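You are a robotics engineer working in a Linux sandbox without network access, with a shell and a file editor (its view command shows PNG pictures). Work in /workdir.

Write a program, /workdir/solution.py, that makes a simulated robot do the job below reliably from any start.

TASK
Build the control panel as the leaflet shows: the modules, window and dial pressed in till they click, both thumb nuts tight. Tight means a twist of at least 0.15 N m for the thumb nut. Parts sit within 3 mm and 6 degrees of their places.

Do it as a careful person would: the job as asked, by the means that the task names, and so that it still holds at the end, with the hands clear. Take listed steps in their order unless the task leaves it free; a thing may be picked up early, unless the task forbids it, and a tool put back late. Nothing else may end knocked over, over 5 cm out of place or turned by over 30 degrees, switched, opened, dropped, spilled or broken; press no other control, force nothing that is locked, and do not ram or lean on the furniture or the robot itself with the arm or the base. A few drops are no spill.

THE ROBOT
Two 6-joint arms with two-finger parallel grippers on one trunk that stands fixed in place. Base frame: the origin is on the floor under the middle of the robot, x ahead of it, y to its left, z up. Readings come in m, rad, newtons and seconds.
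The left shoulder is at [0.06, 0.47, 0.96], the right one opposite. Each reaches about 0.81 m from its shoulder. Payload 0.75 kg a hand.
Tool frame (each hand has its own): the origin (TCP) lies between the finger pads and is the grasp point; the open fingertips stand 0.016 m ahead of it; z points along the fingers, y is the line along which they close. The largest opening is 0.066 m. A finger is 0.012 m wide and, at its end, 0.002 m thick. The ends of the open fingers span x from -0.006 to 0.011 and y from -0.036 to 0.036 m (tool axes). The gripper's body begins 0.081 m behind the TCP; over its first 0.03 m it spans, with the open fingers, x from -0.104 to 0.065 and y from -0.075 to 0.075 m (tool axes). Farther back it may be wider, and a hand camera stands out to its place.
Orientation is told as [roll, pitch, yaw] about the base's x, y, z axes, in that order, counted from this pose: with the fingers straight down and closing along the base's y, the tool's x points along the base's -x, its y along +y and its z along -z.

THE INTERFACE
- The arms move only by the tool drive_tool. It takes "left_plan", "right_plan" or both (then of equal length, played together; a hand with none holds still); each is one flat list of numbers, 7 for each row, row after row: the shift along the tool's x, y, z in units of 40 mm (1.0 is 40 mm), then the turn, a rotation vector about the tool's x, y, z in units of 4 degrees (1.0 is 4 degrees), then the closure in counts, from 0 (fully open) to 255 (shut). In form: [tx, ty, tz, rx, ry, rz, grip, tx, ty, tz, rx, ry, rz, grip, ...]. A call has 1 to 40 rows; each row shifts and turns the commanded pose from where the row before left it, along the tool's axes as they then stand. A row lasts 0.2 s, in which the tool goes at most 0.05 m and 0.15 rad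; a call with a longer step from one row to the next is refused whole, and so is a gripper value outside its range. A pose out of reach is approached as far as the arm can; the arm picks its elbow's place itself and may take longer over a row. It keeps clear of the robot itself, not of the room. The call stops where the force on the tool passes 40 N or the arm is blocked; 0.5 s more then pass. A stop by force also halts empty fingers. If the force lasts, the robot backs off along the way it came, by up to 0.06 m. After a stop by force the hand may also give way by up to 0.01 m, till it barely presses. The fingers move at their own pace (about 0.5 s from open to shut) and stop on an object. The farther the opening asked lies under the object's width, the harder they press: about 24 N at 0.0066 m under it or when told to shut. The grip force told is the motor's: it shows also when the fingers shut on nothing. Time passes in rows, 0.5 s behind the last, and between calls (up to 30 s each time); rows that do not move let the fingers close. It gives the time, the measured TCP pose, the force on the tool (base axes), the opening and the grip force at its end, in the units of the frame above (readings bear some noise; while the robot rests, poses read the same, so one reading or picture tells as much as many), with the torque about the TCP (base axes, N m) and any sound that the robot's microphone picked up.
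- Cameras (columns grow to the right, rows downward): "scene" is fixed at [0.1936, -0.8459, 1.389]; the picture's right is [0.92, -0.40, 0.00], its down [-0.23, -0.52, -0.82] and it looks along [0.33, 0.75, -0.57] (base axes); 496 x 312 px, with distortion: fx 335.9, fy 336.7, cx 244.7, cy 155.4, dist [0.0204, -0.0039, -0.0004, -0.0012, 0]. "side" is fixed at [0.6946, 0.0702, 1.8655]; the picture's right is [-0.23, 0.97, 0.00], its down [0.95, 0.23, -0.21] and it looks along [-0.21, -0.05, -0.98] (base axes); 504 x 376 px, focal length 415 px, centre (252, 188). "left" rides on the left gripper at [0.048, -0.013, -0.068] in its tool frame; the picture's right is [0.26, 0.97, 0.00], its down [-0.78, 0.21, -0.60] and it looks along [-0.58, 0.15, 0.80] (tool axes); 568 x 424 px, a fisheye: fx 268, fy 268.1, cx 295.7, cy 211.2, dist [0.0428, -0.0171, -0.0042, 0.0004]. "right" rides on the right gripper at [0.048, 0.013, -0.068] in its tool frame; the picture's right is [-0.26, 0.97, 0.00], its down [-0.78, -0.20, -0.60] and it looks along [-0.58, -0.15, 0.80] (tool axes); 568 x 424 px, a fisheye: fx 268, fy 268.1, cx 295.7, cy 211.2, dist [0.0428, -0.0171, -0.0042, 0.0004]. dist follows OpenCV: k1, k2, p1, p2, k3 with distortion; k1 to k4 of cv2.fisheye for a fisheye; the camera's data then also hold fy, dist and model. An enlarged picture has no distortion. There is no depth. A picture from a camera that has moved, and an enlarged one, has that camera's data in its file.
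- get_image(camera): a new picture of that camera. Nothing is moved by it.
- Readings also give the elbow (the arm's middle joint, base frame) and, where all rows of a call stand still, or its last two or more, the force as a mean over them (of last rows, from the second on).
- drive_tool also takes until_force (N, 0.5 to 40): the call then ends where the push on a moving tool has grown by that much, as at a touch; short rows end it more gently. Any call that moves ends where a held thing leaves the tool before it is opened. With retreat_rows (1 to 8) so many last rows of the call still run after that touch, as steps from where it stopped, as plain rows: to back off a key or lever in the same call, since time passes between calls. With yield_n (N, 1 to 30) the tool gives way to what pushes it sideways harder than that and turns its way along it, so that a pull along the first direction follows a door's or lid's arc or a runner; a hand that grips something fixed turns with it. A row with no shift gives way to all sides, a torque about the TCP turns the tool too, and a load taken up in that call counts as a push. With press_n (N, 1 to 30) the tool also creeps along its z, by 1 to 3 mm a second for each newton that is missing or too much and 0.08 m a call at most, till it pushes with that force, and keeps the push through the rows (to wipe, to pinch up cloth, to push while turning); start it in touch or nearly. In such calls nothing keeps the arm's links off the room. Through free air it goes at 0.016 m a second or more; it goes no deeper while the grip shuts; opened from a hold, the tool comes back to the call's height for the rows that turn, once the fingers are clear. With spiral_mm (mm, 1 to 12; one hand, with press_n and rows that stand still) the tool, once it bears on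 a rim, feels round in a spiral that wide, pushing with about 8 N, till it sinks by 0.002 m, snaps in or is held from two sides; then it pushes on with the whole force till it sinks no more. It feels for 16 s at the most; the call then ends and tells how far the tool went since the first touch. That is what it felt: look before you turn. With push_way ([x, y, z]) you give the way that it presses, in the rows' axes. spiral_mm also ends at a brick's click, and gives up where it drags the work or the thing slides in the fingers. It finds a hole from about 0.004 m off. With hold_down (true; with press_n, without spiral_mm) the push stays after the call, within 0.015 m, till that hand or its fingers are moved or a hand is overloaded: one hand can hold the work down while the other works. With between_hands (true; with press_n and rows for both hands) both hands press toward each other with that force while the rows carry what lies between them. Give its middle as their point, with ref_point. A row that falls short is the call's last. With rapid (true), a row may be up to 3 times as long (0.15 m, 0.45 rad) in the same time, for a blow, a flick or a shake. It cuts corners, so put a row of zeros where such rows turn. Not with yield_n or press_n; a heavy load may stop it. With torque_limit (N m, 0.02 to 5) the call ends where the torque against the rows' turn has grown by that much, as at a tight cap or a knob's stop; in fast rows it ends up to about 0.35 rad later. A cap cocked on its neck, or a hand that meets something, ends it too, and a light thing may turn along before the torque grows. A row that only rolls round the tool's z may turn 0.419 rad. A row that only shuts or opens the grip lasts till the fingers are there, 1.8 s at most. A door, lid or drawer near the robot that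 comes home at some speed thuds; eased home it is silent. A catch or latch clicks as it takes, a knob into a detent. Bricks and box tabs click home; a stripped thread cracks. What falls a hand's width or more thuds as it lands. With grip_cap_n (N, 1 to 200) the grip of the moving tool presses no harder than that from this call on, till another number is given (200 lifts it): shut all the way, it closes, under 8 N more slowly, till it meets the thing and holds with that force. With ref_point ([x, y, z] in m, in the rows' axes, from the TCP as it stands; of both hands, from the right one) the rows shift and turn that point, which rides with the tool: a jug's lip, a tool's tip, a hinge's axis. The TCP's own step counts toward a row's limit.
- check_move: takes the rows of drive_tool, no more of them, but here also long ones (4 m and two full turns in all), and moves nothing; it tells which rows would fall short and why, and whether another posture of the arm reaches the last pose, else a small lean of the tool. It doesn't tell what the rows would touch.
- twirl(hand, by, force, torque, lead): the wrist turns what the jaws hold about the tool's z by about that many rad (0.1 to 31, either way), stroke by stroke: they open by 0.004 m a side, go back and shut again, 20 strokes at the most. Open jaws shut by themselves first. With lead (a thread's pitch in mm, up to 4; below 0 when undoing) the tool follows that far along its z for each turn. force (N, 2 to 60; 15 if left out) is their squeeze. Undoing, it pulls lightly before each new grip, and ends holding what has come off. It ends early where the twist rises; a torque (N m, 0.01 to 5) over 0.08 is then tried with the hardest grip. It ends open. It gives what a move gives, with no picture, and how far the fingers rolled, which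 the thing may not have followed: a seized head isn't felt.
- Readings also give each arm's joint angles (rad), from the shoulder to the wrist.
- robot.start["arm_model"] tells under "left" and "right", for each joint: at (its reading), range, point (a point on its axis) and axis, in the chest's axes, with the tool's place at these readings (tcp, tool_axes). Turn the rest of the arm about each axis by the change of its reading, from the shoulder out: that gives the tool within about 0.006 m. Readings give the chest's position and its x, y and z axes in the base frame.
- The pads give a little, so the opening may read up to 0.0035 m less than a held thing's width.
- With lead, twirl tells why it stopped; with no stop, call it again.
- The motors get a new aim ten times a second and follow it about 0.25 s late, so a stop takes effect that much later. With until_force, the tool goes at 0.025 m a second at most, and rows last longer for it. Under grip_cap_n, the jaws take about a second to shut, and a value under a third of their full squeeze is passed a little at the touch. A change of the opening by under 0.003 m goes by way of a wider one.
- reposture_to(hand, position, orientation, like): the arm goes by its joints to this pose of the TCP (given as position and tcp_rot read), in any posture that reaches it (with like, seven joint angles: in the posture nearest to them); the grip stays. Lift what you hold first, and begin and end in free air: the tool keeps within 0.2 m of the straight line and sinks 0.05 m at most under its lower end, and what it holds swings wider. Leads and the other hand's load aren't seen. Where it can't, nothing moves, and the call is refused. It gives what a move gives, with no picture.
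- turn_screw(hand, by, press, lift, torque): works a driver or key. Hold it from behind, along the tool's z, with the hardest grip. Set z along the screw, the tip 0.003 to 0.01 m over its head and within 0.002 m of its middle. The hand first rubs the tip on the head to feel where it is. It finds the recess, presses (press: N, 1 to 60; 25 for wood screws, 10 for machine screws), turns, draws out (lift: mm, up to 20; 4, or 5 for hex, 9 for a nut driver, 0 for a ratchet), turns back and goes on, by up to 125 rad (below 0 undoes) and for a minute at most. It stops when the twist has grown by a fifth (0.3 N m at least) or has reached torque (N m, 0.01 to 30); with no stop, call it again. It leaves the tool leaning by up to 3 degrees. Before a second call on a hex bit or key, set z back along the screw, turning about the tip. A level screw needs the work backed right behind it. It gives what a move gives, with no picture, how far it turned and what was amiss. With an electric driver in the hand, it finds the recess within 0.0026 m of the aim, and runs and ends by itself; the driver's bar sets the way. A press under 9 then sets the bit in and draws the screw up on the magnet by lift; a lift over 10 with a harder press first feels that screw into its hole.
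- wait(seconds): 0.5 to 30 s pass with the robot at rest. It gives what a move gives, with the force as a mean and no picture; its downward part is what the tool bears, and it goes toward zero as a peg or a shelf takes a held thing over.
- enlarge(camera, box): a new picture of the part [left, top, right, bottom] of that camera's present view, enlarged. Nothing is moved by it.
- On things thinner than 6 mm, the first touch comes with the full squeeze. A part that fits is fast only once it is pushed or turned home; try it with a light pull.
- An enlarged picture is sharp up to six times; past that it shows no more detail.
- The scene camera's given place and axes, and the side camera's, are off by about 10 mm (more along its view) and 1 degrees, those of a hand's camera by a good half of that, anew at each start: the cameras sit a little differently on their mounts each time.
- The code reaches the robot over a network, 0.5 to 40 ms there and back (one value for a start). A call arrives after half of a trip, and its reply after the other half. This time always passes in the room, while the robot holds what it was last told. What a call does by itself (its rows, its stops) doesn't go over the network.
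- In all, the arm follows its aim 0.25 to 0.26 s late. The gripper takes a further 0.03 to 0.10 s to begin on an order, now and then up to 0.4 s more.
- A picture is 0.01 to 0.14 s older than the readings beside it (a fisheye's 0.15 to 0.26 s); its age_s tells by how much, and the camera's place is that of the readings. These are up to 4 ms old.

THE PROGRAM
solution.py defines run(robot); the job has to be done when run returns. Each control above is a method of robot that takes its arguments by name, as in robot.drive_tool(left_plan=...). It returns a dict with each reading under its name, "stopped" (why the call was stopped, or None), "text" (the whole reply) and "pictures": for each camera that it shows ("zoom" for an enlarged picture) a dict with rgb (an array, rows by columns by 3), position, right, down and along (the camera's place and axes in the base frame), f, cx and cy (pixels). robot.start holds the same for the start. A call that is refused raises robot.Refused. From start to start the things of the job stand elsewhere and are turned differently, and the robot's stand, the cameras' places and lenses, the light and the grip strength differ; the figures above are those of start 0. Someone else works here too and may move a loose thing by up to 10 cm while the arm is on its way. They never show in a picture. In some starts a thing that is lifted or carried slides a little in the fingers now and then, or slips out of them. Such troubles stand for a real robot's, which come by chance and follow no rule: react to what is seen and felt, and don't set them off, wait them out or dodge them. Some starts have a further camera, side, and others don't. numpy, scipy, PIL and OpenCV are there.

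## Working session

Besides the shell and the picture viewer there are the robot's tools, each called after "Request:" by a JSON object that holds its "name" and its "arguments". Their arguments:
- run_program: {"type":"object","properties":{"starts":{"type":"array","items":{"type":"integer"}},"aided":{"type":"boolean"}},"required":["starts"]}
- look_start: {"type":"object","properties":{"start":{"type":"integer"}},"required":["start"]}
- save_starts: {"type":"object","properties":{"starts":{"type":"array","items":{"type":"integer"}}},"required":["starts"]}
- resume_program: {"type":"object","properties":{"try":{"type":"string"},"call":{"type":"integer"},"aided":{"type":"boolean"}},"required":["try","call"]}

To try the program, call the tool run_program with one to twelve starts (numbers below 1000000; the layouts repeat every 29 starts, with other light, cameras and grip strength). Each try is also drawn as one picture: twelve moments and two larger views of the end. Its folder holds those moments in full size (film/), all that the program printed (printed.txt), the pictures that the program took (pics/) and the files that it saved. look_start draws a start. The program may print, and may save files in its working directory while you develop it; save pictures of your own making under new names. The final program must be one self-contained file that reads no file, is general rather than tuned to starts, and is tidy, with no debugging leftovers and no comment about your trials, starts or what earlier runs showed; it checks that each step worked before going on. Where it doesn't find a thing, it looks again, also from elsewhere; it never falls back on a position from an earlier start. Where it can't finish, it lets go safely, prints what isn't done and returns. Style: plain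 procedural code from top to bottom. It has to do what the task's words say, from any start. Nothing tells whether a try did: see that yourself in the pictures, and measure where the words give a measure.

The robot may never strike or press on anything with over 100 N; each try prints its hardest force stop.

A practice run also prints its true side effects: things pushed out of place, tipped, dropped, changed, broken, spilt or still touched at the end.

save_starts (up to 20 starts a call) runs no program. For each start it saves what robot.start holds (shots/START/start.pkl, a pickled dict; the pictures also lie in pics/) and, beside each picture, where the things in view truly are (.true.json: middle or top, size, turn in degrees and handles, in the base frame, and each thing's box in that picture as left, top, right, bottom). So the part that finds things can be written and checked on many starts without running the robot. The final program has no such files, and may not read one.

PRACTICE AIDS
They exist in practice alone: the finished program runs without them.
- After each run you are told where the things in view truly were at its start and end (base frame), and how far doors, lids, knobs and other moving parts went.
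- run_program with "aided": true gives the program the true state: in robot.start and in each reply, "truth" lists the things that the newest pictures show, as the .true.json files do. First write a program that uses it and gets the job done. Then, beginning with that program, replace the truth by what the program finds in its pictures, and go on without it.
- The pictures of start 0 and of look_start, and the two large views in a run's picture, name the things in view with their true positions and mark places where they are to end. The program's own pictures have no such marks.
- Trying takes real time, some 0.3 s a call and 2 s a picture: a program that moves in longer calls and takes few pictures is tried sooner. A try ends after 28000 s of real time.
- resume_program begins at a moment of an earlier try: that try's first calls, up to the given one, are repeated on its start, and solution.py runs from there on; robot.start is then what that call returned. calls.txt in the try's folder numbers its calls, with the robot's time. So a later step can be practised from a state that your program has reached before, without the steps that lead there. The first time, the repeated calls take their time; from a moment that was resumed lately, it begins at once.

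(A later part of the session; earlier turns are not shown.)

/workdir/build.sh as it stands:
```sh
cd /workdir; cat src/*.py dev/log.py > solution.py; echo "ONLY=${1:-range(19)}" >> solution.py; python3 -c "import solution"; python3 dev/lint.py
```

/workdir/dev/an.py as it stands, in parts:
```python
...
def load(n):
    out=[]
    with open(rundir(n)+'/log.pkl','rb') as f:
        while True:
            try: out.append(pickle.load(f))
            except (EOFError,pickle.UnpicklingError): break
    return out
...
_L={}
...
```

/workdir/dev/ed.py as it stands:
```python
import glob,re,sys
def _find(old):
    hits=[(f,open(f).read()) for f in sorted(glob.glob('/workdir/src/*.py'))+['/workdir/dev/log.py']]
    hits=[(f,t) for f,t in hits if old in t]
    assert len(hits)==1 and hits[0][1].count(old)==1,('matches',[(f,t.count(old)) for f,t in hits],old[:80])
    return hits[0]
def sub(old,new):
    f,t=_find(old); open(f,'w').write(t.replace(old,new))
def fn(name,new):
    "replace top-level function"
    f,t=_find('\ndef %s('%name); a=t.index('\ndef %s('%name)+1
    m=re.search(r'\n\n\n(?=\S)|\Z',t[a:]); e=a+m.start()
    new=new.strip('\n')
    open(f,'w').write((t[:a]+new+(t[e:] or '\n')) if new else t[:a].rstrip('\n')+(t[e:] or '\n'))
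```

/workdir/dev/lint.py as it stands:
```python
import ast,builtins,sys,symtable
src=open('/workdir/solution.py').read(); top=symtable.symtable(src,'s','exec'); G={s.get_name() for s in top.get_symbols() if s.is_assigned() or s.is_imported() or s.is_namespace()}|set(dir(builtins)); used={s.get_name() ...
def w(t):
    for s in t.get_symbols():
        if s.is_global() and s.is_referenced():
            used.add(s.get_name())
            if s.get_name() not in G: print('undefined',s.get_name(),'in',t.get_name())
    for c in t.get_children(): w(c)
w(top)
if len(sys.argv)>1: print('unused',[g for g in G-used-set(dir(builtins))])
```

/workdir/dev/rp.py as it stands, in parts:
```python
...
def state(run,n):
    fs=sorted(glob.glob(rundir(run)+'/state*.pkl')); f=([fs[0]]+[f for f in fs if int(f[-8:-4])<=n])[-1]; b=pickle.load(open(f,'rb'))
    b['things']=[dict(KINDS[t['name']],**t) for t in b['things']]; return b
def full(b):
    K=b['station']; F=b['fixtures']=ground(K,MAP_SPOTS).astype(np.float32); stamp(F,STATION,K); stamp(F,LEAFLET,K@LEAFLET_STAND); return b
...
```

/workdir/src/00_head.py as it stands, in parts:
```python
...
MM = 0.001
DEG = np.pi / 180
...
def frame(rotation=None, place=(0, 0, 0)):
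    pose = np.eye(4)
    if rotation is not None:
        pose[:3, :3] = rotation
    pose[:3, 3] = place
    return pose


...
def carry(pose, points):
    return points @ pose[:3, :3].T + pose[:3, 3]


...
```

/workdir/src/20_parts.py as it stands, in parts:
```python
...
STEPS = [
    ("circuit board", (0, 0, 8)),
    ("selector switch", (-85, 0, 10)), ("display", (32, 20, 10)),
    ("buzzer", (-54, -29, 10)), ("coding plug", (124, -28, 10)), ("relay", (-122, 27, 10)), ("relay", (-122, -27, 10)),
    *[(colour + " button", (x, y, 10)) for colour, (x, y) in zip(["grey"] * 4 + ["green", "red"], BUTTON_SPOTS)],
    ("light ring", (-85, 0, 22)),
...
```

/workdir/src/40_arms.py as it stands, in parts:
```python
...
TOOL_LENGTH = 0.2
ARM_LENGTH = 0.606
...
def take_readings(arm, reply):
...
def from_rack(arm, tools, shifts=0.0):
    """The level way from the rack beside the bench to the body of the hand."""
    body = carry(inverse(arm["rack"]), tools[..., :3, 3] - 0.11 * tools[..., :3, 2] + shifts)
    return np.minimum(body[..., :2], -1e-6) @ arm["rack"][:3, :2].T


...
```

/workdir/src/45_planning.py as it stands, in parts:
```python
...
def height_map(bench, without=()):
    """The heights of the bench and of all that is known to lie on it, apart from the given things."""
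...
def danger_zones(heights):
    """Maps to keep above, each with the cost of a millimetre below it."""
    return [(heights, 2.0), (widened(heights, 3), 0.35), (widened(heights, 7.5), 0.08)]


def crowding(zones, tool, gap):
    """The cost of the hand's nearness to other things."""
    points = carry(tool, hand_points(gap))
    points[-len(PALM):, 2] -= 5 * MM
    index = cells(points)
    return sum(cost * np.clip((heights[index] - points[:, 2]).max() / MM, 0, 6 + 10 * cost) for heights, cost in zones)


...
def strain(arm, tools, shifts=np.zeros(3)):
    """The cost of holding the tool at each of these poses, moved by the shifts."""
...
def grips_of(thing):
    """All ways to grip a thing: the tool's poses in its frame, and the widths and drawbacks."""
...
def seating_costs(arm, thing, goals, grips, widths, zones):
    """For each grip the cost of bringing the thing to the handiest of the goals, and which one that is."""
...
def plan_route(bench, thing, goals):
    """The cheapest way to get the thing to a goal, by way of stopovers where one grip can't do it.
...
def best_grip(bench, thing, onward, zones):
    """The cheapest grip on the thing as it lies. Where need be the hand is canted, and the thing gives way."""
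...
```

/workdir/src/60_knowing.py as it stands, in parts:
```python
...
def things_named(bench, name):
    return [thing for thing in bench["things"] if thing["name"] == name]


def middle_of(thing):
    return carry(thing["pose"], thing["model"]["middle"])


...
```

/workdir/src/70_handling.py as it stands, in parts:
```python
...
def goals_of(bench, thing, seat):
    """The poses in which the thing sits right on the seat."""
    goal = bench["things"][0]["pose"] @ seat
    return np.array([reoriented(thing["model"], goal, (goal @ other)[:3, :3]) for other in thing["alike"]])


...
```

```bash
cd /workdir; grep -E "TRIAL|TRUE " runs/028_start20/notes.txt | grep relay | cut -c1-125 | head -20; python3 s.py 28 | cut -c1-200 | head -70
```

```text
236 TRIAL A relay left lean 43.85 along -0.18 [ 1. -1.] [-2.8 -1.1 0.7] [ 2.9 -0.3 -2.5] [ 8.8 -0.1 -2.1]
237    TRUE relay [-128.7 34.1] foot 14.00 yaw 181.00 tilt 3 housing [0.531, -0.045] -94.00
246 TRIAL H relay left lean 43.69 along -0.18 [ 1. -1.] [-2.7 -1.8 2.3] [ 2. -1.8 -1.3] [10.2 -1.5 -1.1]
247    TRUE relay [-129.8 36. ] foot 14.00 yaw 181.00 tilt 3 housing [0.531, -0.045] -94.00
256 TRIAL T relay left lean 43.42 along -0.18 [ 1. -1.] [-2.8 -0.3 -2. ] [ 0.3 0.1 -4.5] [15.1 -0.9 -0.8]
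257    TRUE relay [-127.8 31.4] foot 14.00 yaw 180.00 tilt 1 housing [0.54, -0.041] -93.00
267 TRIAL L relay left lean 46.97 along -0.17 [ 1. -1.] [-3.4 -2.3 3.3] [ 4.2 -1.2 -1.9] [11.3 -0.5 -1.9]
268    TRUE relay [-130. 35.2] foot 14.00 yaw 181.00 tilt 2 housing [0.54, -0.041] -93.00
277 TRIAL T relay left lean 46.86 along -0.18 [ 1. -1.] [-3. -1.3 -0.7] [-1.2 -1. -2.2] [12.2 -0.3 -1.1]
278    TRUE relay [-128. 34.3] foot 14.00 yaw 181.00 tilt 2 housing [0.542, -0.038] -93.00
288 TRIAL A relay left lean 46.99 along -0.19 [ 1. -1.] [-4.5 -3.4 3.3] [ 5.5 -1.7 -1.6] [ 8.7 -0.3 -1.2]
289    TRUE relay [-128. 35.3] foot 14.00 yaw 181.00 tilt 2 housing [0.542, -0.038] -93.00
301 TRIAL L relay left lean 46.99 along -0.19 [ 1. -1.] [-3.7 -3.4 2.7] [ 3.9 -0.8 -1.4] [10.8 -1.1 -1.5]
302    TRUE relay [-129.1 37.3] foot 14.00 yaw 181.00 tilt 2 housing [0.542, -0.038] -93.00
313 TRIAL H relay left lean 46.92 along -0.19 [ 1. -1.] [-5.2 -3.1 4.2] [ 4.4 -2.4 -1.4] [10.7 -1.4 -1.1]
314    TRUE relay [-128.1 37.3] foot 14.00 yaw 180.00 tilt 2 housing [0.542, -0.038] -93.00
333    TRUE relay [-128.9 32.3] foot 14.00 yaw 180.00 tilt 2 housing [0.546, -0.043] -93.00
348    TRUE relay [-129.5 31. ] foot 14.00 yaw 181.00 tilt 3 housing [0.549, -0.048] -94.00
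363    TRUE relay [-129.6 33. ] foot 14.00 yaw 181.00 tilt 3 housing [0.552, -0.054] -94.00
== start 1 (layout 1) t 156 fails 1 
   0 circuit board @68 20s picks 0 slides 0 FAIL  into its seat 70:there is no way to grip  72:there is no way to grip  74:there is no way to grip  76:there is no way to grip  78:there is no way to gr
== start 2 (layout 2) t 844 fails 1 
   0 circuit board @68 143s picks 4 slides 2  94: has slipped out of fingers 123: doesn't go into its seat
   4 coding plug @193 190s picks 3 slides 1  215: isn't where it was S 334:pop 340:again
   5 relay @348 157s picks 8 slides 0 FAIL  into its seat 442:something is in way 471:something is in way
== start 4 (layout 4) t 558 fails 1 
   1 selector switch @101 56s picks 1 slides 0  P 139:something is in way
   4 coding plug @145 179s picks 3 slides 1  264:panel isn't where it was
   5 relay @297 20s picks 0 slides 0 FAIL  into its seat 300:there is no way to grip  302:there is no way to grip  304:there is no way to grip  306:there is no way to grip  308:there is no way to grip
== start 5 (layout 5) t 600 fails 0 
   0 circuit board @68 122s picks 4 slides 2  
   5 relay @238 118s picks 1 slides 1  357:again
== start 8 (layout 8) t 236 fails 1 
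   0 circuit board @68 100s picks 2 slides 1 FAIL  into its seat 96: doesn't go into its seat 123:there is no way to grip  125:there is no way to grip  127:there is no way to grip  129:there is no way
== start 9 (layout 9) t 872 fails 0 
   0 circuit board @68 118s picks 4 slides 2  
   4 coding plug @192 156s picks 2 slides 2  334:again
   5 relay @342 231s picks 3 slides 4  402:pop 438:something is in way 495: doesn't go into its seat 536:again 549:again 561:again
== start 11 (layout 11) t 443 fails 3 
   1 selector switch @97 64s picks 1 slides 0  P 133:something is in way
   4 coding plug @142 153s picks 2 slides 0 FAIL  into its seat 253:panel isn't where it was 265:there is no way to grip  267:there is no way to grip  269:there is no way to grip  271:there is no way 
   5 relay @275 26s picks 0 slides 0 FAIL  into its seat 278:there is no way to grip  280:there is no way to grip  282:there is no way to grip  284:there is no way to grip  288:there is no way to grip
   7 grey button @294 21s picks 0 slides 0 FAIL  into its seat 296:there is no way to grip  298:there is no way to grip  300:there is no way to grip  302:there is no way to grip  304:there is no way t
== start 14 (layout 14) t 155 fails 1 
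   0 circuit board @68 20s picks 0 slides 0 FAIL  into its seat 70:there is no way to grip  72:there is no way to grip  74:there is no way to grip  76:there is no way to grip  78:there is no way to gr
== start 15 (layout 15) t 443 fails 1 
   5 relay @189 21s picks 0 slides 0 FAIL  into its seat 192:there is no way to grip  194:there is no way to grip  196:there is no way to grip  198:there is no way to grip  200:there is no way to grip
== start 16 (layout 16) t 444 fails 1 
   5 relay @169 143s picks 1 slides 2  306:again
   7 grey button @316 16s picks 0 slides 0 FAIL  into its seat 318:there is no way to grip  320:there is no way to grip  322:there is no way to grip  324:there is no way to grip  326:there is no way t
== start 17 (layout 17) t 806 fails 0 
   1 selector switch @96 217s picks 3 slides 3  248:again 282:pop 290:again 297:pop
   5 relay @339 175s picks 2 slides 2  491:again 502:pop
== start 20 (layout 20) t 701 fails 1 
   5 relay @218 197s picks 1 slides 3 FAIL  into its seat 363: doesn't go into its seat 373:there is no way to grip  375:there is no way to grip  377:there is no way to grip  379:there is no way to gr
   7 grey button @385 155s picks 3 slides 1  
```

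View /workdir/start0/pics/000_side.png

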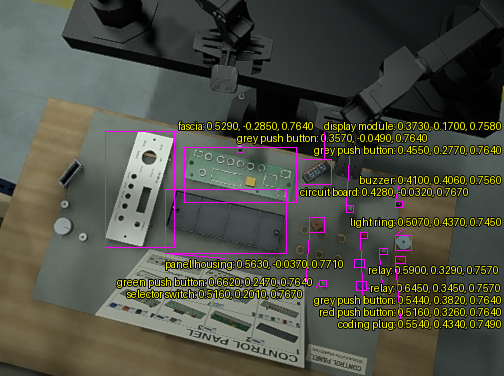

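```bash
cd /workdir; cat src/30_vision.py src/35_finding.py; cat dev/rp.py
```

```text
# ---------------------------------------------------------------- fitting shapes to pictures

def project(view, points):
    """Pixels of points that are given in the camera's frame."""
    return points[..., :2] / np.maximum(points[..., 2:], 1e-3) * view["f"] + view["centre"]


def on_level(view, pixels, height):
    """Where the rays through the pixels meet the level at that height."""
    rays = np.c_[(pixels - view["centre"]) / view["f"], np.ones(len(pixels))] @ view["pose"][:3, :3].T
    eye = view["pose"][:3, 3]
    return eye + rays * ((height - eye[2]) / np.minimum(rays[:, 2:], -1e-3))


def sample(image, pixels):
    pixels = pixels.astype(np.float32)
    return cv2.remap(image, pixels[..., 0], pixels[..., 1], cv2.INTER_LINEAR, borderMode=cv2.BORDER_REPLICATE)


def in_sight(view, pixels):
    """Which pixels lie in the picture and not on the hand's own fingers."""
    height, width = view["free"].shape
    column, row = np.round(pixels).astype(int).T
    inside = (column > 2) & (column < width - 3) & (row > 2) & (row < height - 3)
    return inside & view["free"][np.clip(row, 0, height - 1), np.clip(column, 0, width - 1)]


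def outline(view, model, pose, others=(), limit=600, clip=True):
    """The model's visible edge points, their normals in the picture, their shades and weights."""
    to_camera = inverse(view["pose"]) @ pose
    eye = inverse(to_camera)[:3, 3]
    edges = model["edges"]
    points, keep = edge_points(edges, eye)
    seen = carry(to_camera, points)
    keep &= seen[:, 2] > 0.02
    if clip:
        keep &= in_sight(view, project(view, seen))
    index = np.flatnonzero(keep)
    if len(index) > limit:
        index = index[np.linspace(0, len(index) - 1, limit).astype(int)]
    index = index[~hidden(model, points[index], eye)]
    for other_model, other_pose in others:
        over = inverse(other_pose) @ pose
        index = index[~hidden(other_model, carry(over, points[index]), carry(over, eye))]
    edges, seen = edges[index], seen[index]
    pixels = project(view, seen)
    along = unit(project(view, seen + 1e-4 * edges[:, 3:6] @ to_camera[:3, :3].T) - pixels)
    outward = project(view, seen + 1e-4 * edges[:, 6:9] @ to_camera[:3, :3].T) - pixels
    normals = along[:, ::-1] * [1, -1]
    normals[(normals * outward).sum(1) < 0] *= -1
    return {"index": index, "points": points[index], "pixels": pixels, "normals": normals,
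            "shade": edges[:, 13], "weight": edges[:, 14]}


def edge_candidates(view, line, reach):
    """The edges in the picture along each normal: their offsets in pixels and strengths from 0 to 1."""
    steps = np.arange(-reach - 2, reach + 3)
    normals = line["normals"]
    spots = line["pixels"][:, None] + steps[:, None] * normals[:, None]
    aside = 1.6 * normals[:, None, ::-1] * [1, -1]
    profile = sum(sample(view["smooth"], spots + k * aside) for k in (-1, 0, 1)) / 3
    slope = (profile[:, 2:] - profile[:, :-2]) / 2
    size = np.sqrt((slope ** 2).mean(2))
    size[slope.sum(2) * line["shade"][:, None] > 0] *= 0.1
    before, here, after = size[:, :-2], size[:, 1:-1], size[:, 2:]
    floor = view["noise"] + 0.012 * profile[:, 2:-2].mean(2)
    peak = (here > before) & (here >= after) & (here > floor)
    offsets = steps[2:-2] + np.clip(0.5 * (after - before) / (2 * here - before - after + 1e-6), -0.5, 0.5)
    strength = np.where(peak, (here - floor) / (here + 1.5 * floor), 0)
    best = np.argsort(-strength, axis=1)[:, :6]
    return np.take_along_axis(offsets, best, 1), np.take_along_axis(strength, best, 1)


def edge_motion(view, line, pose):
    """How far the pose has moved the outline along its normals, and the derivative by a step."""
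    arms = line["points"] @ pose[:3, :3].T
    seen = carry(inverse(view["pose"]), arms + pose[:3, 3])
    normals = line["normals"]
    moved = ((project(view, seen) - line["pixels"]) * normals).sum(1)
    slope = np.c_[normals, -(normals * seen[:, :2]).sum(1) / seen[:, 2]] * (view["f"] / seen[:, 2:])
    slope = slope @ view["pose"][:3, :3].T
    return moved, np.c_[slope, np.cross(arms, slope)]


def fit(view, model, pose, doubt, others=(), reach=12):
    """Draws the model onto the edges of the picture, held to the given pose as its doubt says.

    Gives the pose, the information that the picture adds, and the share of the outline that lies on an edge.
    """
    stiffness, prior = np.linalg.inv(doubt), pose
    for reach, widths in ((reach, np.geomspace(reach / 2, 1.6, 8)), (5, (2.0, 1.5, 1.2, 1.0, 1.0))):
        line = outline(view, model, pose, others)
        if len(line["points"]) < 16:
            return {"pose": pose, "information": np.zeros((6, 6)), "share": 0.0}
        offsets, strength = edge_candidates(view, line, int(reach))
        for width in widths:
            moved, slope = edge_motion(view, line, pose)
            misses = offsets - moved[:, None]
            votes = strength * np.exp(-0.5 * (misses / width) ** 2)
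            total = votes.sum(1)
            weights = line["weight"] / (total + 0.15) * min(1.0, 60 / len(total)) / (0.6 * width) ** 2
            information = slope.T @ (slope * (weights * total)[:, None])
            pull = slope.T @ (weights * (votes * misses).sum(1)) + stiffness @ difference(prior, pose)
            pose = nudged(pose, np.linalg.solve(information + stiffness, pull))
    found = (np.minimum(3 * strength, 1) * np.exp(-0.5 * (misses / 1.5) ** 2)).max(1)
    return {"pose": pose, "information": information, "share": np.average(found, weights=line["weight"])}


def directions(image, noise):
    """The direction of the edge at each pixel as a doubled angle, weighted by its clearness."""
    dx, dy = (cv2.Sobel(image, cv2.CV_32F, *order, scale=1 / 8) for order in ((1, 0), (0, 1)))
    xx, yy, xy, light = (v @ np.full(3, 1 / 3, np.float32) for v in (dx * dx, dy * dy, dx * dy, image))
    doubled = np.dstack([xx - yy, 2 * xy]) / (xx + yy + (noise + 0.03 * light) ** 2)[..., None]
    return cv2.GaussianBlur(doubled, (0, 0), 0.7)


def direction_map(view, shrink):
    if shrink not in view["maps"]:
        image = cv2.resize(view["smooth"], None, fx=1 / shrink, fy=1 / shrink, interpolation=cv2.INTER_AREA)
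        free = cv2.resize(view["free"].astype(np.float32), image.shape[1::-1], interpolation=cv2.INTER_AREA)
        view["maps"][shrink] = directions(image, view["noise"]) * free[..., None]
    return view["maps"][shrink]


def slide(view, model, pose, radius, shrink, others=()):
    """Slides the model's outline up to radius pixels over the picture; gives the best score and pose."""
    line = outline(view, model, pose, others, limit=260)
    if len(line["index"]) < 12:
        return -1.0, pose
    span = int(np.ceil(radius / shrink))
    padded = np.pad(direction_map(view, shrink), ((span + 1,) * 2, (span + 1,) * 2, (0, 0)))
    nx, ny = line["normals"].T
    wanted = (np.c_[nx * nx - ny * ny, 2 * nx * ny] * line["weight"][:, None]).astype(np.float32)
    column, row = (np.round((line["pixels"] + 0.5) / shrink - 0.5).astype(int) + 1).T
    windows = np.lib.stride_tricks.sliding_window_view(padded, (2 * span + 1,) * 2, axis=(0, 1))
    scores = np.tensordot(wanted, windows[row, column], 2) / line["weight"].sum()
    steps = np.arange(-span, span + 1)
    scores -= 0.04 * (steps[:, None] ** 2 + steps ** 2) / span ** 2
    i, j = np.unravel_index(np.argmax(scores), scores.shape)
    middle = line["pixels"].mean(0) - view["centre"]
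    rays = unit(np.array([[*middle, view["f"]], [*(middle + shrink * steps[[j, i]]), view["f"]]]))
    depth = carry(inverse(view["pose"]) @ pose, line["points"]).mean(0)
    return float(scores[i, j]), shifted(pose, view["pose"][:3, :3] @ (rays[1] - rays[0]) * np.linalg.norm(depth))


def seek(view, model, pose, shift, angle, others=(), tilt=2.0):
    """Fits a large model that may be shift mm from the pose in any direction, and turned by angle degrees."""
    sight = pose[:3, 3] - view["pose"][:3, 3]
    radius = shift * MM * view["f"] / np.linalg.norm(sight)
    guesses = [nudged(pose, np.r_[depth * MM * unit(sight), yaw * DEG * Z])
               for depth in np.linspace(-0.7, 0.7, 2 * (shift // 8) + 1) * shift * (shift >= 8)
               for yaw in np.linspace(-angle, angle, 2 * int(angle / 1.5) + 1)]
    slid = sorted((slide(view, model, guess, radius, 3, others) for guess in guesses), key=lambda s: -s[0])
    return max((fit(view, model, guess, spread(shift, [tilt, tilt, max(angle, tilt)]), others) for _, guess in slid[:3]),
               key=lambda found: found["share"])


def make_view(picture, pose):
    """Prepares an enlarged picture, taken by a camera at pose, for fitting."""
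    image = picture["rgb"].astype(np.float32)
    smooth = cv2.GaussianBlur(image, (0, 0), 0.8)
    noise = 1.5 * float(np.median(np.abs(smooth[::4, 2:] - smooth[::4, :-2])))
    return {"smooth": smooth, "noise": max(noise, 0.3), "f": picture["f"], "pose": pose, "maps": {},
            "centre": np.array([picture["cx"], picture["cy"]]) - 0.5, "free": np.ones(image.shape[:2], bool)}


# ---------------------------------------------------------------- finding things

# How much wider a colour's bounds are under the hand.
IN_SHADOW = np.array([[-0.12, 0.08], [-0.16, 0.08], [-2.5, 0.5]])


def ground(station, spots):
    """The height of the mat, or of the table beside it."""
    x, y = np.moveaxis((spots[..., :2] - station[:2, 3]) @ station[:2, :2], -1, 0)
    low = STATION["corners"][0]
    return station[2, 3] + low[2] * ((np.abs(x) > -low[0]) | (y < low[1]))


def pixels_of(view, points):
    return project(view, carry(inverse(view["pose"]), points))


def has_colour(view, colours, bounds):
    """How well the colours lie within the bounds, from 0 to 1."""
    red, green, blue = np.moveaxis(np.log(colours + 6) - view["white"], -1, 0)
    shades = np.stack([red - green, blue - green, green], -1)
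    outside = np.maximum(bounds[:, 0] - shades, shades - bounds[:, 1]) / [0.03, 0.03, 0.3]
    return np.clip(0.5 - outside.max(-1), 0, 1)


def upward(axis):
    """The least turn that brings the axis upright."""
    about = np.cross(axis, Z) + 1e-9 * X
    return turn(about / np.linalg.norm(about) * np.arccos(np.clip(axis[2], -1, 1)))


def resting(model, rotation, spot, height):
    """The pose of a model so turned, with its middle over the spot and its lowest point at the height."""
    return frame(rotation, [*(spot[:2] - rotation[:2] @ model["middle"]), height - (model["skin"] @ rotation[2]).min()])


def level_maps(views, bounds, spots, heights):
    """The edges' doubled directions and the colour's match, as the views show them at these heights."""
    total, count = np.zeros((*heights.shape, 3), np.float32), np.full(heights.shape, 1e-6, np.float32)
    for view in views:
        pixels = pixels_of(view, np.dstack([spots, heights]))
        image = cv2.GaussianBlur(sample(view["smooth"], pixels), (0, 0), 0.5)
        seen = in_sight(view, pixels.reshape(-1, 2)).reshape(heights.shape)
        total += np.dstack([directions(image, view["noise"]), has_colour(view, image, bounds)]) * seen[..., None]
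        count += seen
    return total / count[..., None]


def field_of(view):
    """The lower and upper corner of the stretch of bench that the view shows well."""
    half = 0.35 * min(view["free"].shape) / view["f"] * np.linalg.norm(view["target"] - view["pose"][:3, 3])
    return view["target"][:2] + [[-half], [half]]


def templates(model, pose, cell, yaws):
    """The model's outline and patch, seen from above, as kernels for level_maps; one set for each yaw."""
    half = int(model["radius"] / cell) + 5
    line = outline({"pose": frame(np.diag([1, -1, -1]), 5 * Z), "f": 5 / cell, "centre": 0}, model, pose, clip=False)
    places = line["pixels"] @ [1, -1j]
    wanted = (line["normals"] @ [1, -1j]) ** 2 * line["weight"] / line["weight"].sum()
    window = np.dstack(np.meshgrid(*[np.arange(-half, half + 1) * cell] * 2))
    inside = np.isfinite(top_heights(model, pose, window.reshape(-1, 2))).reshape(window.shape[:2])
    border = ndimage.binary_dilation(inside, iterations=4) & ~inside
    patch = (0.4 * inside / inside.sum() - 0.15 * border / border.sum()).astype(np.float32)
    kernels = []
    for yaw in yaws:
        turned, edges = np.round(places * np.exp(1j * yaw)), np.zeros(patch.shape, np.complex64)
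        np.add.at(edges, (half + turned.imag.astype(int), half + turned.real.astype(int)), wanted * np.exp(2j * yaw))
        turning = cv2.getRotationMatrix2D((half, half), -yaw / DEG, 1)
        kernels.append((edges.real.copy(), edges.imag.copy(), cv2.warpAffine(patch, turning, patch.shape)))
    return np.median(carry(pose, line["points"])[:, 2]), kernels


def scan(groups, kind, station, yaws=None):
    """The poses at which the kind's outline and colour best match a group of views, the best first."""
    model, found = kind["model"], []
    cell, foot = np.clip(model["radius"] / 18, MM, 2 * MM), model["corners"][0, 2]
    for up in kind["ups"]:
        folds = kind["folds"] if up[2] else 1 if model is SELECTOR else 2
        turns = np.arange(0, 2 * np.pi / folds, 2.5 * cell / model["radius"]) if folds else np.zeros(1)
        turns = turns if yaws is None else yaws
        level, kernels = templates(model, resting(model, upward(up), np.zeros(2), foot), cell, turns)
        for views in groups:
            corners = np.vstack([field_of(view) for view in views])
            spots = np.dstack(np.meshgrid(*[np.arange(*ends, cell) for ends in zip(corners.min(0), corners.max(0))]))
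            floor = ground(station, spots)
            maps = cv2.split(level_maps(views, kind["colour"], spots, cv2.blur(floor, (31, 31)) + level))
            if cv2.blur(maps[2], (7, 7)).max() < 0.4:
                continue
            best, best_yaw = np.full(floor.shape, -1, np.float32), np.zeros(floor.shape)
            for yaw, kernel in zip(turns, kernels):
                score = sum(cv2.filter2D(m, -1, k, borderType=cv2.BORDER_CONSTANT) for m, k in zip(maps, kernel))
                best_yaw[score > best] = yaw
                best = np.maximum(best, score)
            for i, j in np.argwhere((best == cv2.dilate(best, np.ones((11, 11)))) & (best > 0.35)):
                pose = resting(model, turn(Z * best_yaw[i, j]) @ upward(up), spots[i, j], floor[i, j] + foot)
                found.append((best[i, j] + 0.05 * up[2], pose))
    return sorted(found, key=lambda f: -f[0])


def colour_share(view, kind, pose, leeway=0.0):
    """How much of the thing's side that faces the camera has its colour."""
    model = kind["model"]
    eye = carry(inverse(pose), view["pose"][:3, 3])
    ways = unit(model["middle"] + 0.7 * (model["skin"] - model["middle"]) - eye)
    lengths = first_hit(model, np.broadcast_to(eye, ways.shape), ways)
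    pixels = pixels_of(view, carry(pose, eye + ways[np.isfinite(lengths)]))
    pixels = pixels[in_sight(view, pixels)]
    return has_colour(view, sample(view["smooth"], pixels[None]), kind["colour"] + leeway).mean() if len(pixels) else 0.0


def identify(views, kind, guess, others):
    """Fits a guess in all views that show it. Gives how convincing it is, and its pose."""
    model = kind["model"]
    middle = carry(guess, model["middle"][None])
    results = []
    for view in views:
        if in_sight(view, pixels_of(view, middle))[0]:
            pose = slide(view, model, guess, 0.005 * view["f"] / np.linalg.norm(middle - view["pose"][:3, 3]), 1, others)[1]
            found = fit(view, model, pose, spread(2, 8), others, 8)
            if found["share"]:
                results.append((found["share"] + 0.6 * colour_share(view, kind, found["pose"]), found["pose"]))
    if not results:
        return 0.0, guess
    return np.mean([score for score, _ in results]), max(results, key=lambda r: r[0])[1]


def orientations(kind, step):
    """The ways in which a thing can lie, with its tilt in steps of so many degrees."""
    folds = kind["folds"]
    for tilt in np.arange(0, 91 if kind["reversible"] or len(kind["ups"]) == 1 else 181, step) * DEG:
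        on_end = abs(np.sin(tilt)) < 0.01
        sides = [0] if on_end or not folds else np.arange(0, 359 / folds, step / np.sin(tilt)) * DEG
        yaws = np.arange(0, 359 / (folds or 359) if on_end else 359, 6 if kind["model"]["radius"] > 0.03 else 10) * DEG
        for side in sides:
            for yaw in yaws:
                yield turn(Z * yaw) @ turn(-Y * tilt) @ turn(-Z * side)


def reoriented(model, pose, rotation):
    """The pose with another rotation and the same middle."""
    return frame(rotation, carry(pose, model["middle"]) - rotation @ model["middle"])


def likeliness(pose):
    """A little for standing upright, and much against standing on its head."""
    return 0.02 * pose[2, 2] - 0.15 * (pose[2, 2] < -0.8)


def with_mark(view, pose):
    """The dial's pose turned so that its y points to the red mark."""
    yaws = np.arange(0, 360) * DEG
    spots = np.array([8.5, 11, 14, 17, 19.5])[:, None, None] * np.c_[-np.sin(yaws), np.cos(yaws), 0 * yaws] + 18.7 * Z
    red, green, blue = np.log(sample(view["smooth"], pixels_of(view, carry(pose, spots * MM))) + 20).mean(0).T
    redness = ndimage.gaussian_filter1d(red - green, 4, mode="wrap")
    note(" mark", np.ptp(redness), redness.argmax())
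    return pose @ frame(turn(Z * yaws[redness.argmax()])) if np.ptp(redness) > 0.04 else pose


def recognise(view, kind, guesses, shift, others=(), doubt=spread(4, 8)):
    """The best of the guesses, each free to be shift mm off; the first is the one expected.

    Gives how convincing it is, and its pose.
    """
    model = kind["model"]
    scale = view["f"] / np.linalg.norm(carry(guesses[0], model["middle"]) - view["pose"][:3, 3])
    shrink = int(np.clip(min(model["radius"], 0.025) * scale / 18, 2, 8))
    slid = [slide(view, model, guess, shift * MM * scale, shrink, others) for guess in guesses]
    best = sorted(slid, key=lambda s: -s[0] - likeliness(s[1]))[:10]
    doubt, results = doubt / (1 + (0.4 * MM * scale) ** 2), []
    for pose, favour in [(guesses[0], 0.02), (slid[0][1], 0.02)] + [(pose, 0) for _, pose in best]:
        found = fit(view, model, pose, doubt, others, 3 * shrink + 4)
        found = fit(view, model, found["pose"], doubt, others, 8)
        score = found["share"] * min(1.0, 0.5 + 2.5 * colour_share(view, kind, found["pose"], IN_SHADOW))
        results.append((score + favour + likeliness(found["pose"]), score, found["pose"]))
    _, score, pose = max(results, key=lambda r: r[0])
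    return score, with_mark(view, pose) if model is DIAL else pose
# replay helpers: from rp import * ; view(run,n), state(run,n), draw(), sheet()
import sys; sys.path.insert(0,'/workdir/dev')
import an,glob,pickle,types
from an import callpic,rundir,load
globals().update(an.lib()); U=np.repeat([MM,DEG],3); np.set_printoptions(precision=1,suppress=True,linewidth=200)
G=fit.__globals__; G['note']=lambda *a:None; G['show']=lambda *a:None; G['U']=U
def state(run,n):
    fs=sorted(glob.glob(rundir(run)+'/state*.pkl')); f=([fs[0]]+[f for f in fs if int(f[-8:-4])<=n])[-1]; b=pickle.load(open(f,'rb'))
    b['things']=[dict(KINDS[t['name']],**t) for t in b['things']]; return b
def full(b):
    K=b['station']; F=b['fixtures']=ground(K,MAP_SPOTS).astype(np.float32); stamp(F,STATION,K); stamp(F,LEAFLET,K@LEAFLET_STAND); return b
def view_of(run,n):
    p=callpic(run,n); L=an._L[run]; name=L[n][1]['camera']; a=[a for a in state(run,n)['arms'] if a['name']==name][0]
    r=[c[2] for c in L[:n] if 'left_position' in c[2]][-1]; a.setdefault('sounds',[]); take_readings(a,r)
    a['robot']=types.SimpleNamespace(enlarge=lambda **k:{'pictures':{'zoom':p}}); v=look(a,[.5,0,.75],.1); v['target']=on_level(v,np.array([v['free'].shape[::-1]])/2,.757)[0]; v['arm']=a; return v
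def shown(run):
    o={}
    with open(rundir(run)+'/shown.pkl','rb') as f:
        while True:
            try: n,k,p,ot,s=pickle.load(f); o[n]=(k,p,[(KINDS[a]['model'],b) for a,b in ot],s)
            except EOFError: return o
IM=[]
def draw(v,model,pose,text='',others=(),crop=100):
    im=(255*(np.clip(v['smooth'],0,255)/255)**.7).astype(np.uint8)[...,::-1].copy()
    if model:
        for u in outline(v,model,pose,others,limit=900)['pixels']: cv2.circle(im,tuple(int(x) for x in np.round(u*16)),12,(255,0,255),-1,cv2.LINE_AA,4)
    h,w=im.shape[:2]; i,j=h*(100-crop)//200,w*(100-crop)//200; IM.append((im[i:h-i,j:w-j],text))
def sheet(S=230):
    ims=[]
    for im,t in IM:
        k=S/max(im.shape[:2]); im=cv2.resize(im,(int(im.shape[1]*k),int(im.shape[0]*k)),interpolation=cv2.INTER_AREA); cv2.putText(im,t,(2,12),0,.45,(0,255,255),1); ims.append(np.pad(im,((0,S-im.shape[0]),(0,S-im.shape[1]),(0,0))))
    c=min(len(ims),1400//S); ims+=[ims[0]*0]*(-len(ims)%c); cv2.imwrite('/workdir/tmp/a.png',np.vstack([np.hstack(ims[i:i+c]) for i in range(0,len(ims),c)]))
```

```bash
cd /workdir; sh build.sh; cat > dev/p1.py <<'E'
from rp import *
import time
def why(arm,tools):
    side, along = tools[:3, 0], tools[:3, 2]; wrist = tools[:3, 3] - TOOL_LENGTH * along - arm["shoulder"]; span=np.hypot(*wrist[:2]); length=np.linalg.norm(wrist)
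    rise, crook = np.arctan2(wrist[2], span), np.arccos(min(length / ARM_LENGTH, 1))
    return 'len %.3f span %.2f up %.0f lean %.0f wx %.2f wz %.2f rack %.3f strain %.1f'%(length,span,(rise+crook)/DEG,np.arccos(-along[2])/DEG,wrist[0],wrist[2],np.linalg.norm(from_rack(arm,tools)),strain(arm,tools))
def case(run,n,k):
    b=full(state(run,n)); name,place=STEPS[k]; seat=frame(None,np.array(place)*MM); spot=carry(b['things'][0]['pose'],seat[:3,3])
    t=min([t for t in things_named(b,name) if t['seat'] is None],key=lambda t:9 if t['pose'] is None else np.linalg.norm(middle_of(t)-spot)); t['origin']=t['pose']
    t0=time.time(); goals=goals_of(b,t,seat); c,stops=plan_route(b,t,goals); zones=danger_zones(height_map(b,[t])); grips,w,dr=grips_of(t)
    print(run,name,middle_of(t)*1e3,'tilt %.0f'%(np.arccos(t['pose'][2,2])/DEG),'seat',spot[:2]*1e3,'cost %.1f'%c['cost'],'seating',[round(seating_costs(a,t,goals[:4],grips,w,zones)[0].min(),1) for a in b['arms']],'%.1fs'%(time.time()-t0))
    g=best_grip(b,t,np.zeros((2,len(grips))),zones)
    if 'arm' in g: print('   grip alone %.1f'%g['cost'],g['arm']['name'],why(g['arm'],t['pose']@g['reach']),'crowd %.1f'%crowding(zones,t['pose']@g['reach'],g['gap']))
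    return b,t,c
if __name__=='__main__':
  for s,n,k in ((1,70,0),(14,70,0),(8,123,0),(4,300,5),(15,192,5),(16,318,7),(20,373,5),(2,348,5)): case((28,s),n,k)
E
python3 dev/p1.py
```

```text
(28, 1) circuit board [417.8 -25.2 765.2] tilt 0 seat [579.4   5.4] cost 1000.0 seating [np.float64(1000.0), np.float64(1000.0)] 0.7s
   grip alone 0.0 right len 0.533 span 0.53 up 30 lean 0 wx 0.34 wz 0.02 rack 0.599 strain 0.0 crowd 0.0
(28, 14) circuit board [453.1 -15.5 770.3] tilt 0 seat [588.9 -20.5] cost 1000.0 seating [np.float64(1000.0), np.float64(1000.0)] 0.6s
   grip alone 0.2 right len 0.529 span 0.53 up 31 lean 10 wx 0.36 wz 0.02 rack 0.580 strain 0.2 crowd 0.0
(28, 8) circuit board [365.4 -46.3 761. ] tilt 2 seat [568.7  -5.3] cost 1000.0 seating [np.float64(1000.0), np.float64(1000.0)] 0.7s
   grip alone 0.1 right len 0.517 span 0.52 up 33 lean 2 wx 0.27 wz 0.01 rack 0.639 strain 0.1 crowd 0.0
(28, 4) relay [654.9 265.1 755.8] tilt 1 seat [560.3  35.3] cost 1000.0 seating [np.float64(1000.0), np.float64(1000.0)] 0.3s
   grip alone 3.7 left len 0.538 span 0.54 up 26 lean 26 wx 0.50 wz -0.01 rack 0.898 strain 1.7 crowd 0.6
(28, 15) relay [499.7 109.1 759.4] tilt 3 seat [524.7  31.6] cost 1000.0 seating [np.float64(1000.0), np.float64(1000.0)] 0.3s
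   grip alone 0.2 left len 0.530 span 0.53 up 30 lean 12 wx 0.40 wz 0.01 rack 0.807 strain 0.2 crowd 0.0
(28, 16) grey button [627.5  25.9 764. ] tilt 2 seat [495.6  23.3] cost 318.1 seating [np.float64(5.1), np.float64(2.2)] 0.3s
   grip alone 307.8 left len 0.558 span 0.55 up 17 lean 52 wx 0.44 wz -0.06 rack 0.693 strain 305.9 crowd 0.5
(28, 20) relay [395.3 -30.2 752.8] tilt 1 seat [580.1  75.3] cost 1000.0 seating [np.float64(1000.0), np.float64(1000.0)] 0.3s
   grip alone 0.2 right len 0.526 span 0.53 up 30 lean 10 wx 0.33 wz 0.00 rack 0.607 strain 0.2 crowd 0.0
(28, 2) relay [492.2 234.2 757.1] tilt 2 seat [574.7  79.4] cost 15.1 seating [np.float64(1000.0), np.float64(11.1)] 0.3s
   grip alone 0.0 left len 0.489 span 0.49 up 37 lean 2 wx 0.43 wz 0.01 rack 0.879 strain 0.0 crowd 0.0
```

```bash
cd /workdir; cat > tmp/j2.py <<'E'
import sys; sys.path.insert(0,'dev')
from rp import *
R=[]
for run in [(27,0),(27,6),(27,12),(28,20),(28,9)]:
    L=load(run); L=an._L.get(run,L)
    for name,kw,r,t in L:
        if 'left_position' in r:
            for a,sy in (('left',.47),('right',-.47)):
                e=np.array(r[a+'_elbow'])-[.06,sy,.96]; R.append((r[a+'_joint angles'][1],np.arctan2(e[2],np.hypot(*e[:2]))/DEG,r[a+'_joint angles'][3]))
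R=np.array(R); np.set_printoptions(precision=3)
for q in (0,20,50,80,95,99,100): print(R[np.argsort(R[:,0])[int(q/100*(len(R)-1))]])
m=L[0][2]['arm_model']['left']; print(m['range'],m['at'],np.array(m['point']))
E
python3 tmp/j2.py; grep -h "out of reach" runs/02[5-8]*/notes.txt | cut -c1-260 | head -8
```

```text
[-0.349 81.227  2.358]
[-0.234 88.157  2.093]
[-0.218 88.431  2.068]
[ 0.841 30.652  1.143]
[ 0.918 26.574  1.058]
[ 0.972 23.64   0.874]
[1.227 8.796 0.431]
[[-3.05433, 3.05433], [-1.81514, 1.22173], [0.0, 0.0], [0.03491, 3.10669], [-3.05433, 3.05433], [-1.8326, 2.19911], [-3.05433, 3.05433]] [0.74072, 0.26267, 0.0, 1.42489, 0.00017, 1.47498, 0.73635] [[ 0.06   0.47  -0.048]
 [ 0.06   0.47   0.   ]
 [ 0.06   0.47   0.   ]
 [ 0.16   0.379  0.274]
 [ 0.306  0.245  0.251]
 [ 0.38   0.177  0.239]
 [ 0.378  0.179  0.135]]
190    TEXT left hand out of reach, approached as far as the arm can: row 14 (row 14: joint 6 at its end (1 is at the shoulder); short by 0.005 m and 0.122 rad)
193    TEXT left hand out of reach, approached as far as the arm can: row 2 (row 2: joint 6 at its end (1 is at the shoulder); short by 0.003 m and 0.052 rad)
```

```bash
cd /workdir; ls runs/027_start0 | grep -v -E "^(state|v[0-9])" ; for r in 018 019 020 021 022 023 024 025 026 027 028; do f=$(ls runs/${r}_*/*.py 2>/dev/null| head -1); [ -n "$f" ] && echo $r $(grep -h "excess = " $f | cut -c1-170); done; grep -l "joint 2 at" runs/*/notes.txt runs/*/calls.txt 2>/dev/null | head; grep -h "joint 2 at" runs/*/notes.txt | cut -c1-220 | head -3
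```

```text
calls.txt
film
film.png
log.pkl
notes.txt
pics
printed.txt
shown.pkl
solution.py
018 excess = (length - 0.574) / 0.012, (0.26 - span) / 0.03, (35 - bend) / 10, (bend - 105) / 7, (roll - 135) / 10
019 excess = (length - 0.574) / 0.012, (0.26 - span) / 0.03, (35 - bend) / 10, (bend - 105) / 7, (roll - 135) / 10
020 excess = ((length - 0.574) / 0.012, (0.26 - span) / 0.025, (29 - (rise + crook) / DEG) / 3, (35 - bend) / 10,
021 excess = ((length - 0.574) / 0.012, (0.26 - span) / 0.025, (29 - (rise + crook) / DEG) / 3, (35 - bend) / 10,
022 excess = ((length - 0.574) / 0.012, (0.26 - span) / 0.025, (29 - (rise + crook) / DEG) / 3, (35 - bend) / 10,
023 excess = ((length - 0.574) / 0.012, (0.26 - span) / 0.025, (29 - (rise + crook) / DEG) / 3, (35 - bend) / 10,
024 excess = ((length - 0.574) / 0.012, (0.26 - span) / 0.025, (29 - (rise + crook) / DEG) / 3, (35 - bend) / 10,
025 excess = ((length - 0.574) / 0.012, (0.26 - span) / 0.025, (29 - (rise + crook) / DEG) / 3, (35 - bend) / 10,
026 excess = ((length - 0.574) / 0.012, (0.26 - span) / 0.025, (29 - (rise + crook) / DEG) / 3, (35 - bend) / 10,
027 excess = ((length - 0.574) / 0.012, (0.26 - span) / 0.025, (29 - (rise + crook) / DEG) / 3, (35 - bend) / 10,
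028 excess = ((length - 0.574) / 0.012, (0.26 - span) / 0.025, (29 - (rise + crook) / DEG) / 3, (35 - bend) / 10,
runs/018_start6/notes.txt
390    TEXT right hand out of reach, approached as far as the arm can: row 2 (row 2: joint 2 at its end (1 is at the shoulder); short by 0.013 m and 0.017 rad)
1304    TEXT right hand out of reach, approached as far as the arm can: row 3 (row 3: joint 2 at its end (1 is at the shoulder); short by 0.005 m and 0.035 rad) | stopped in row 4 (right hand): the force on the tool pass
```

```bash
cd /workdir; cat > tmp/j2.py <<'E'
import sys; sys.path.insert(0,'dev')
from rp import *
R=[]
for run in [(18,6),(27,6),(27,12),(28,20)]:
    L=load(run); L=an._L.get(run,L); arms=state(run,100)['arms']
    for name,kw,r,t in L:
        if 'left_position' in r:
            for a in arms:
                a['sounds']=[]; take_readings(a,r); T=a['read']; w=T[:3,3]-TOOL_LENGTH*T[:3,2]-a['shoulder']; l=np.linalg.norm(w)
                R.append((a['angles'][1],a['angles'][2],l,np.arcsin(w[2]/l)/DEG,np.arcsin(w[2]/l)/DEG+np.arccos(min(1,l/ARM_LENGTH))/DEG,np.arccos(-T[2,2])/DEG,T[2,3]))
R=np.array(R); np.set_printoptions(precision=3); print(a['shoulder'],a['points'],a['tool'][:3,3])
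for j in (.7,.8,.9,.95,1,1.05,1.1,1.15,1.2,1.22,1.227): print(R[np.abs(R[:,0]-j).argmin()])
E
python3 tmp/j2.py
```

```text
[0.06 0.47 0.96] [[0.06  0.47  0.912]
 [0.06  0.47  0.96 ]
 [0.114 0.406 1.254]
 [0.243 0.253 1.26 ]
 [0.308 0.177 1.263]
 [0.306 0.179 1.158]] [0.305 0.18  1.063]
[ 0.7    1.404  0.499  4.475 39.113  7.477  0.801]
[ 0.8    1.276  0.52   2.353 33.341 22.158  0.796]
[ 0.9    1.165  0.536 -0.263 27.558 44.586  0.815]
[ 0.95   0.927  0.566  3.64  24.629 15.073  0.803]
[ 1.001  0.916  0.567  1.024 21.753 36.522  0.809]
[ 1.05   0.796  0.579  1.638 18.89   8.232  0.779]
[ 1.101  0.65   0.59   2.855 15.934  6.286  0.791]
[ 1.153  0.862  0.573 -6.157 12.903 48.75   0.767]
[ 1.206  0.652  0.59  -3.219  9.879 52.932  0.806]
[ 1.226  0.654  0.59  -4.471  8.713 52.046  0.791]
[ 1.226  0.654  0.59  -4.471  8.713 52.046  0.791]
```

```bash
cd /workdir/dev; python3 - <<'E'
from ed import *
sub("(29 - (rise + crook) / DEG) / 3","(18 - (rise + crook) / DEG) / 3")
E
cd ..; sh build.sh; python3 dev/p1.py | grep -v alone; python3 s.py 27 | cut -c1-170 | grep -E "==|fascia|nut|dial|window|ring"
```

```text
(28, 1) circuit board [417.8 -25.2 765.2] tilt 0 seat [579.4   5.4] cost 1000.0 seating [np.float64(1000.0), np.float64(1000.0)] 0.6s
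(28, 14) circuit board [453.1 -15.5 770.3] tilt 0 seat [588.9 -20.5] cost 4.9 seating [np.float64(2.5), np.float64(5.1)] 0.6s
(28, 8) circuit board [365.4 -46.3 761. ] tilt 2 seat [568.7  -5.3] cost 4.5 seating [np.float64(2.6), np.float64(2.8)] 0.6s
(28, 4) relay [654.9 265.1 755.8] tilt 1 seat [560.3  35.3] cost 9.8 seating [np.float64(1000.0), np.float64(4.7)] 0.3s
(28, 15) relay [499.7 109.1 759.4] tilt 3 seat [524.7  31.6] cost 3.4 seating [np.float64(1000.0), np.float64(2.2)] 0.3s
(28, 16) grey button [627.5  25.9 764. ] tilt 2 seat [495.6  23.3] cost 13.5 seating [np.float64(2.1), np.float64(1.0)] 0.3s
(28, 20) relay [395.3 -30.2 752.8] tilt 1 seat [580.1  75.3] cost 3.4 seating [np.float64(1000.0), np.float64(2.3)] 0.3s
(28, 2) relay [492.2 234.2 757.1] tilt 2 seat [574.7  79.4] cost 3.3 seating [np.float64(1000.0), np.float64(2.1)] 0.3s
== start 0 (layout 0) t 2385 fails 4 
   13 light ring @1077 55s picks 2 slides 1  1112:pop
   14 fascia @1120 242s picks 5 slides 2  1144: isn't where it was 1170: doesn't go into its seat S
   17 dial @1512 85s picks 2 slides 2 FAIL al isn't found 1536:pop S
== start 3 (layout 3) t 1588 fails 1 
   13 light ring @648 30s picks 1 slides 1  663:pop
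   15 thumb nut @718 70s picks 2 slides 2  
   17 dial @1070 61s picks 2 slides 1  1106:pop 1119:again 1130:again 1130:again 1130:again 1130:again 1130:again 1130:again
== start 6 (layout 6) t 1732 fails 2 
   13 light ring @719 31s picks 1 slides 1  738:pop
   14 fascia @746 202s picks 4 slides 3  772: doesn't go into its seat 804: doesn't go into its seat 821:stopped in row 6 (right hand): hel
   15 thumb nut @851 165s picks 1 slides 1  1009:something is in way P P P P
   16 thumb nut @1106 29s picks 1 slides 1 FAIL ut isn't found S S S S S S
== start 7 (layout 7) t 1711 fails 2 
   13 light ring @688 34s picks 1 slides 1  708:pop
   17 dial @1078 64s picks 2 slides 1  1118:pop 1130:again 1143:again 1143:again 1143:again 1143:again 1143:again
   18 window @1143 56s picks 2 slides 1  1181:pop 1189:again
== start 12 (layout 12) t 1935 fails 4 
   16 thumb nut @831 225s picks 1 slides 0 FAIL ut isn't found S S S S S S 945: isn't where it was S S S S S S
   17 dial @1059 0s picks 1 slides 0 FAIL ng isn't found S 1089:panel isn't where it was
   18 window @1104 180s picks 0 slides 0 FAIL  into its seat S S S 1187:stopped in row 10 (right hand): fo 1189:stopped in row 6 (right hand): for 1191:stopped in row 5 (
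== start 13 (layout 13) t 2410 fails 3 
   13 light ring @925 51s picks 2 slides 1  960:pop
   14 fascia @968 58s picks 2 slides 1  980:stopped in row 7 (right hand): hel
   15 thumb nut @1007 140s picks 3 slides 2  P P P
   17 dial @1395 40s picks 1 slides 1  1411:pop 1426:again 1439:again 1439:again 1439:again 1439:again 1439:again 1439:again
   18 window @1439 258s picks 3 slides 6 FAIL  into its seat 1488: doesn't go into its seat 1561:something is in way 1567:there is no way to grip  1572:there is no way to
```

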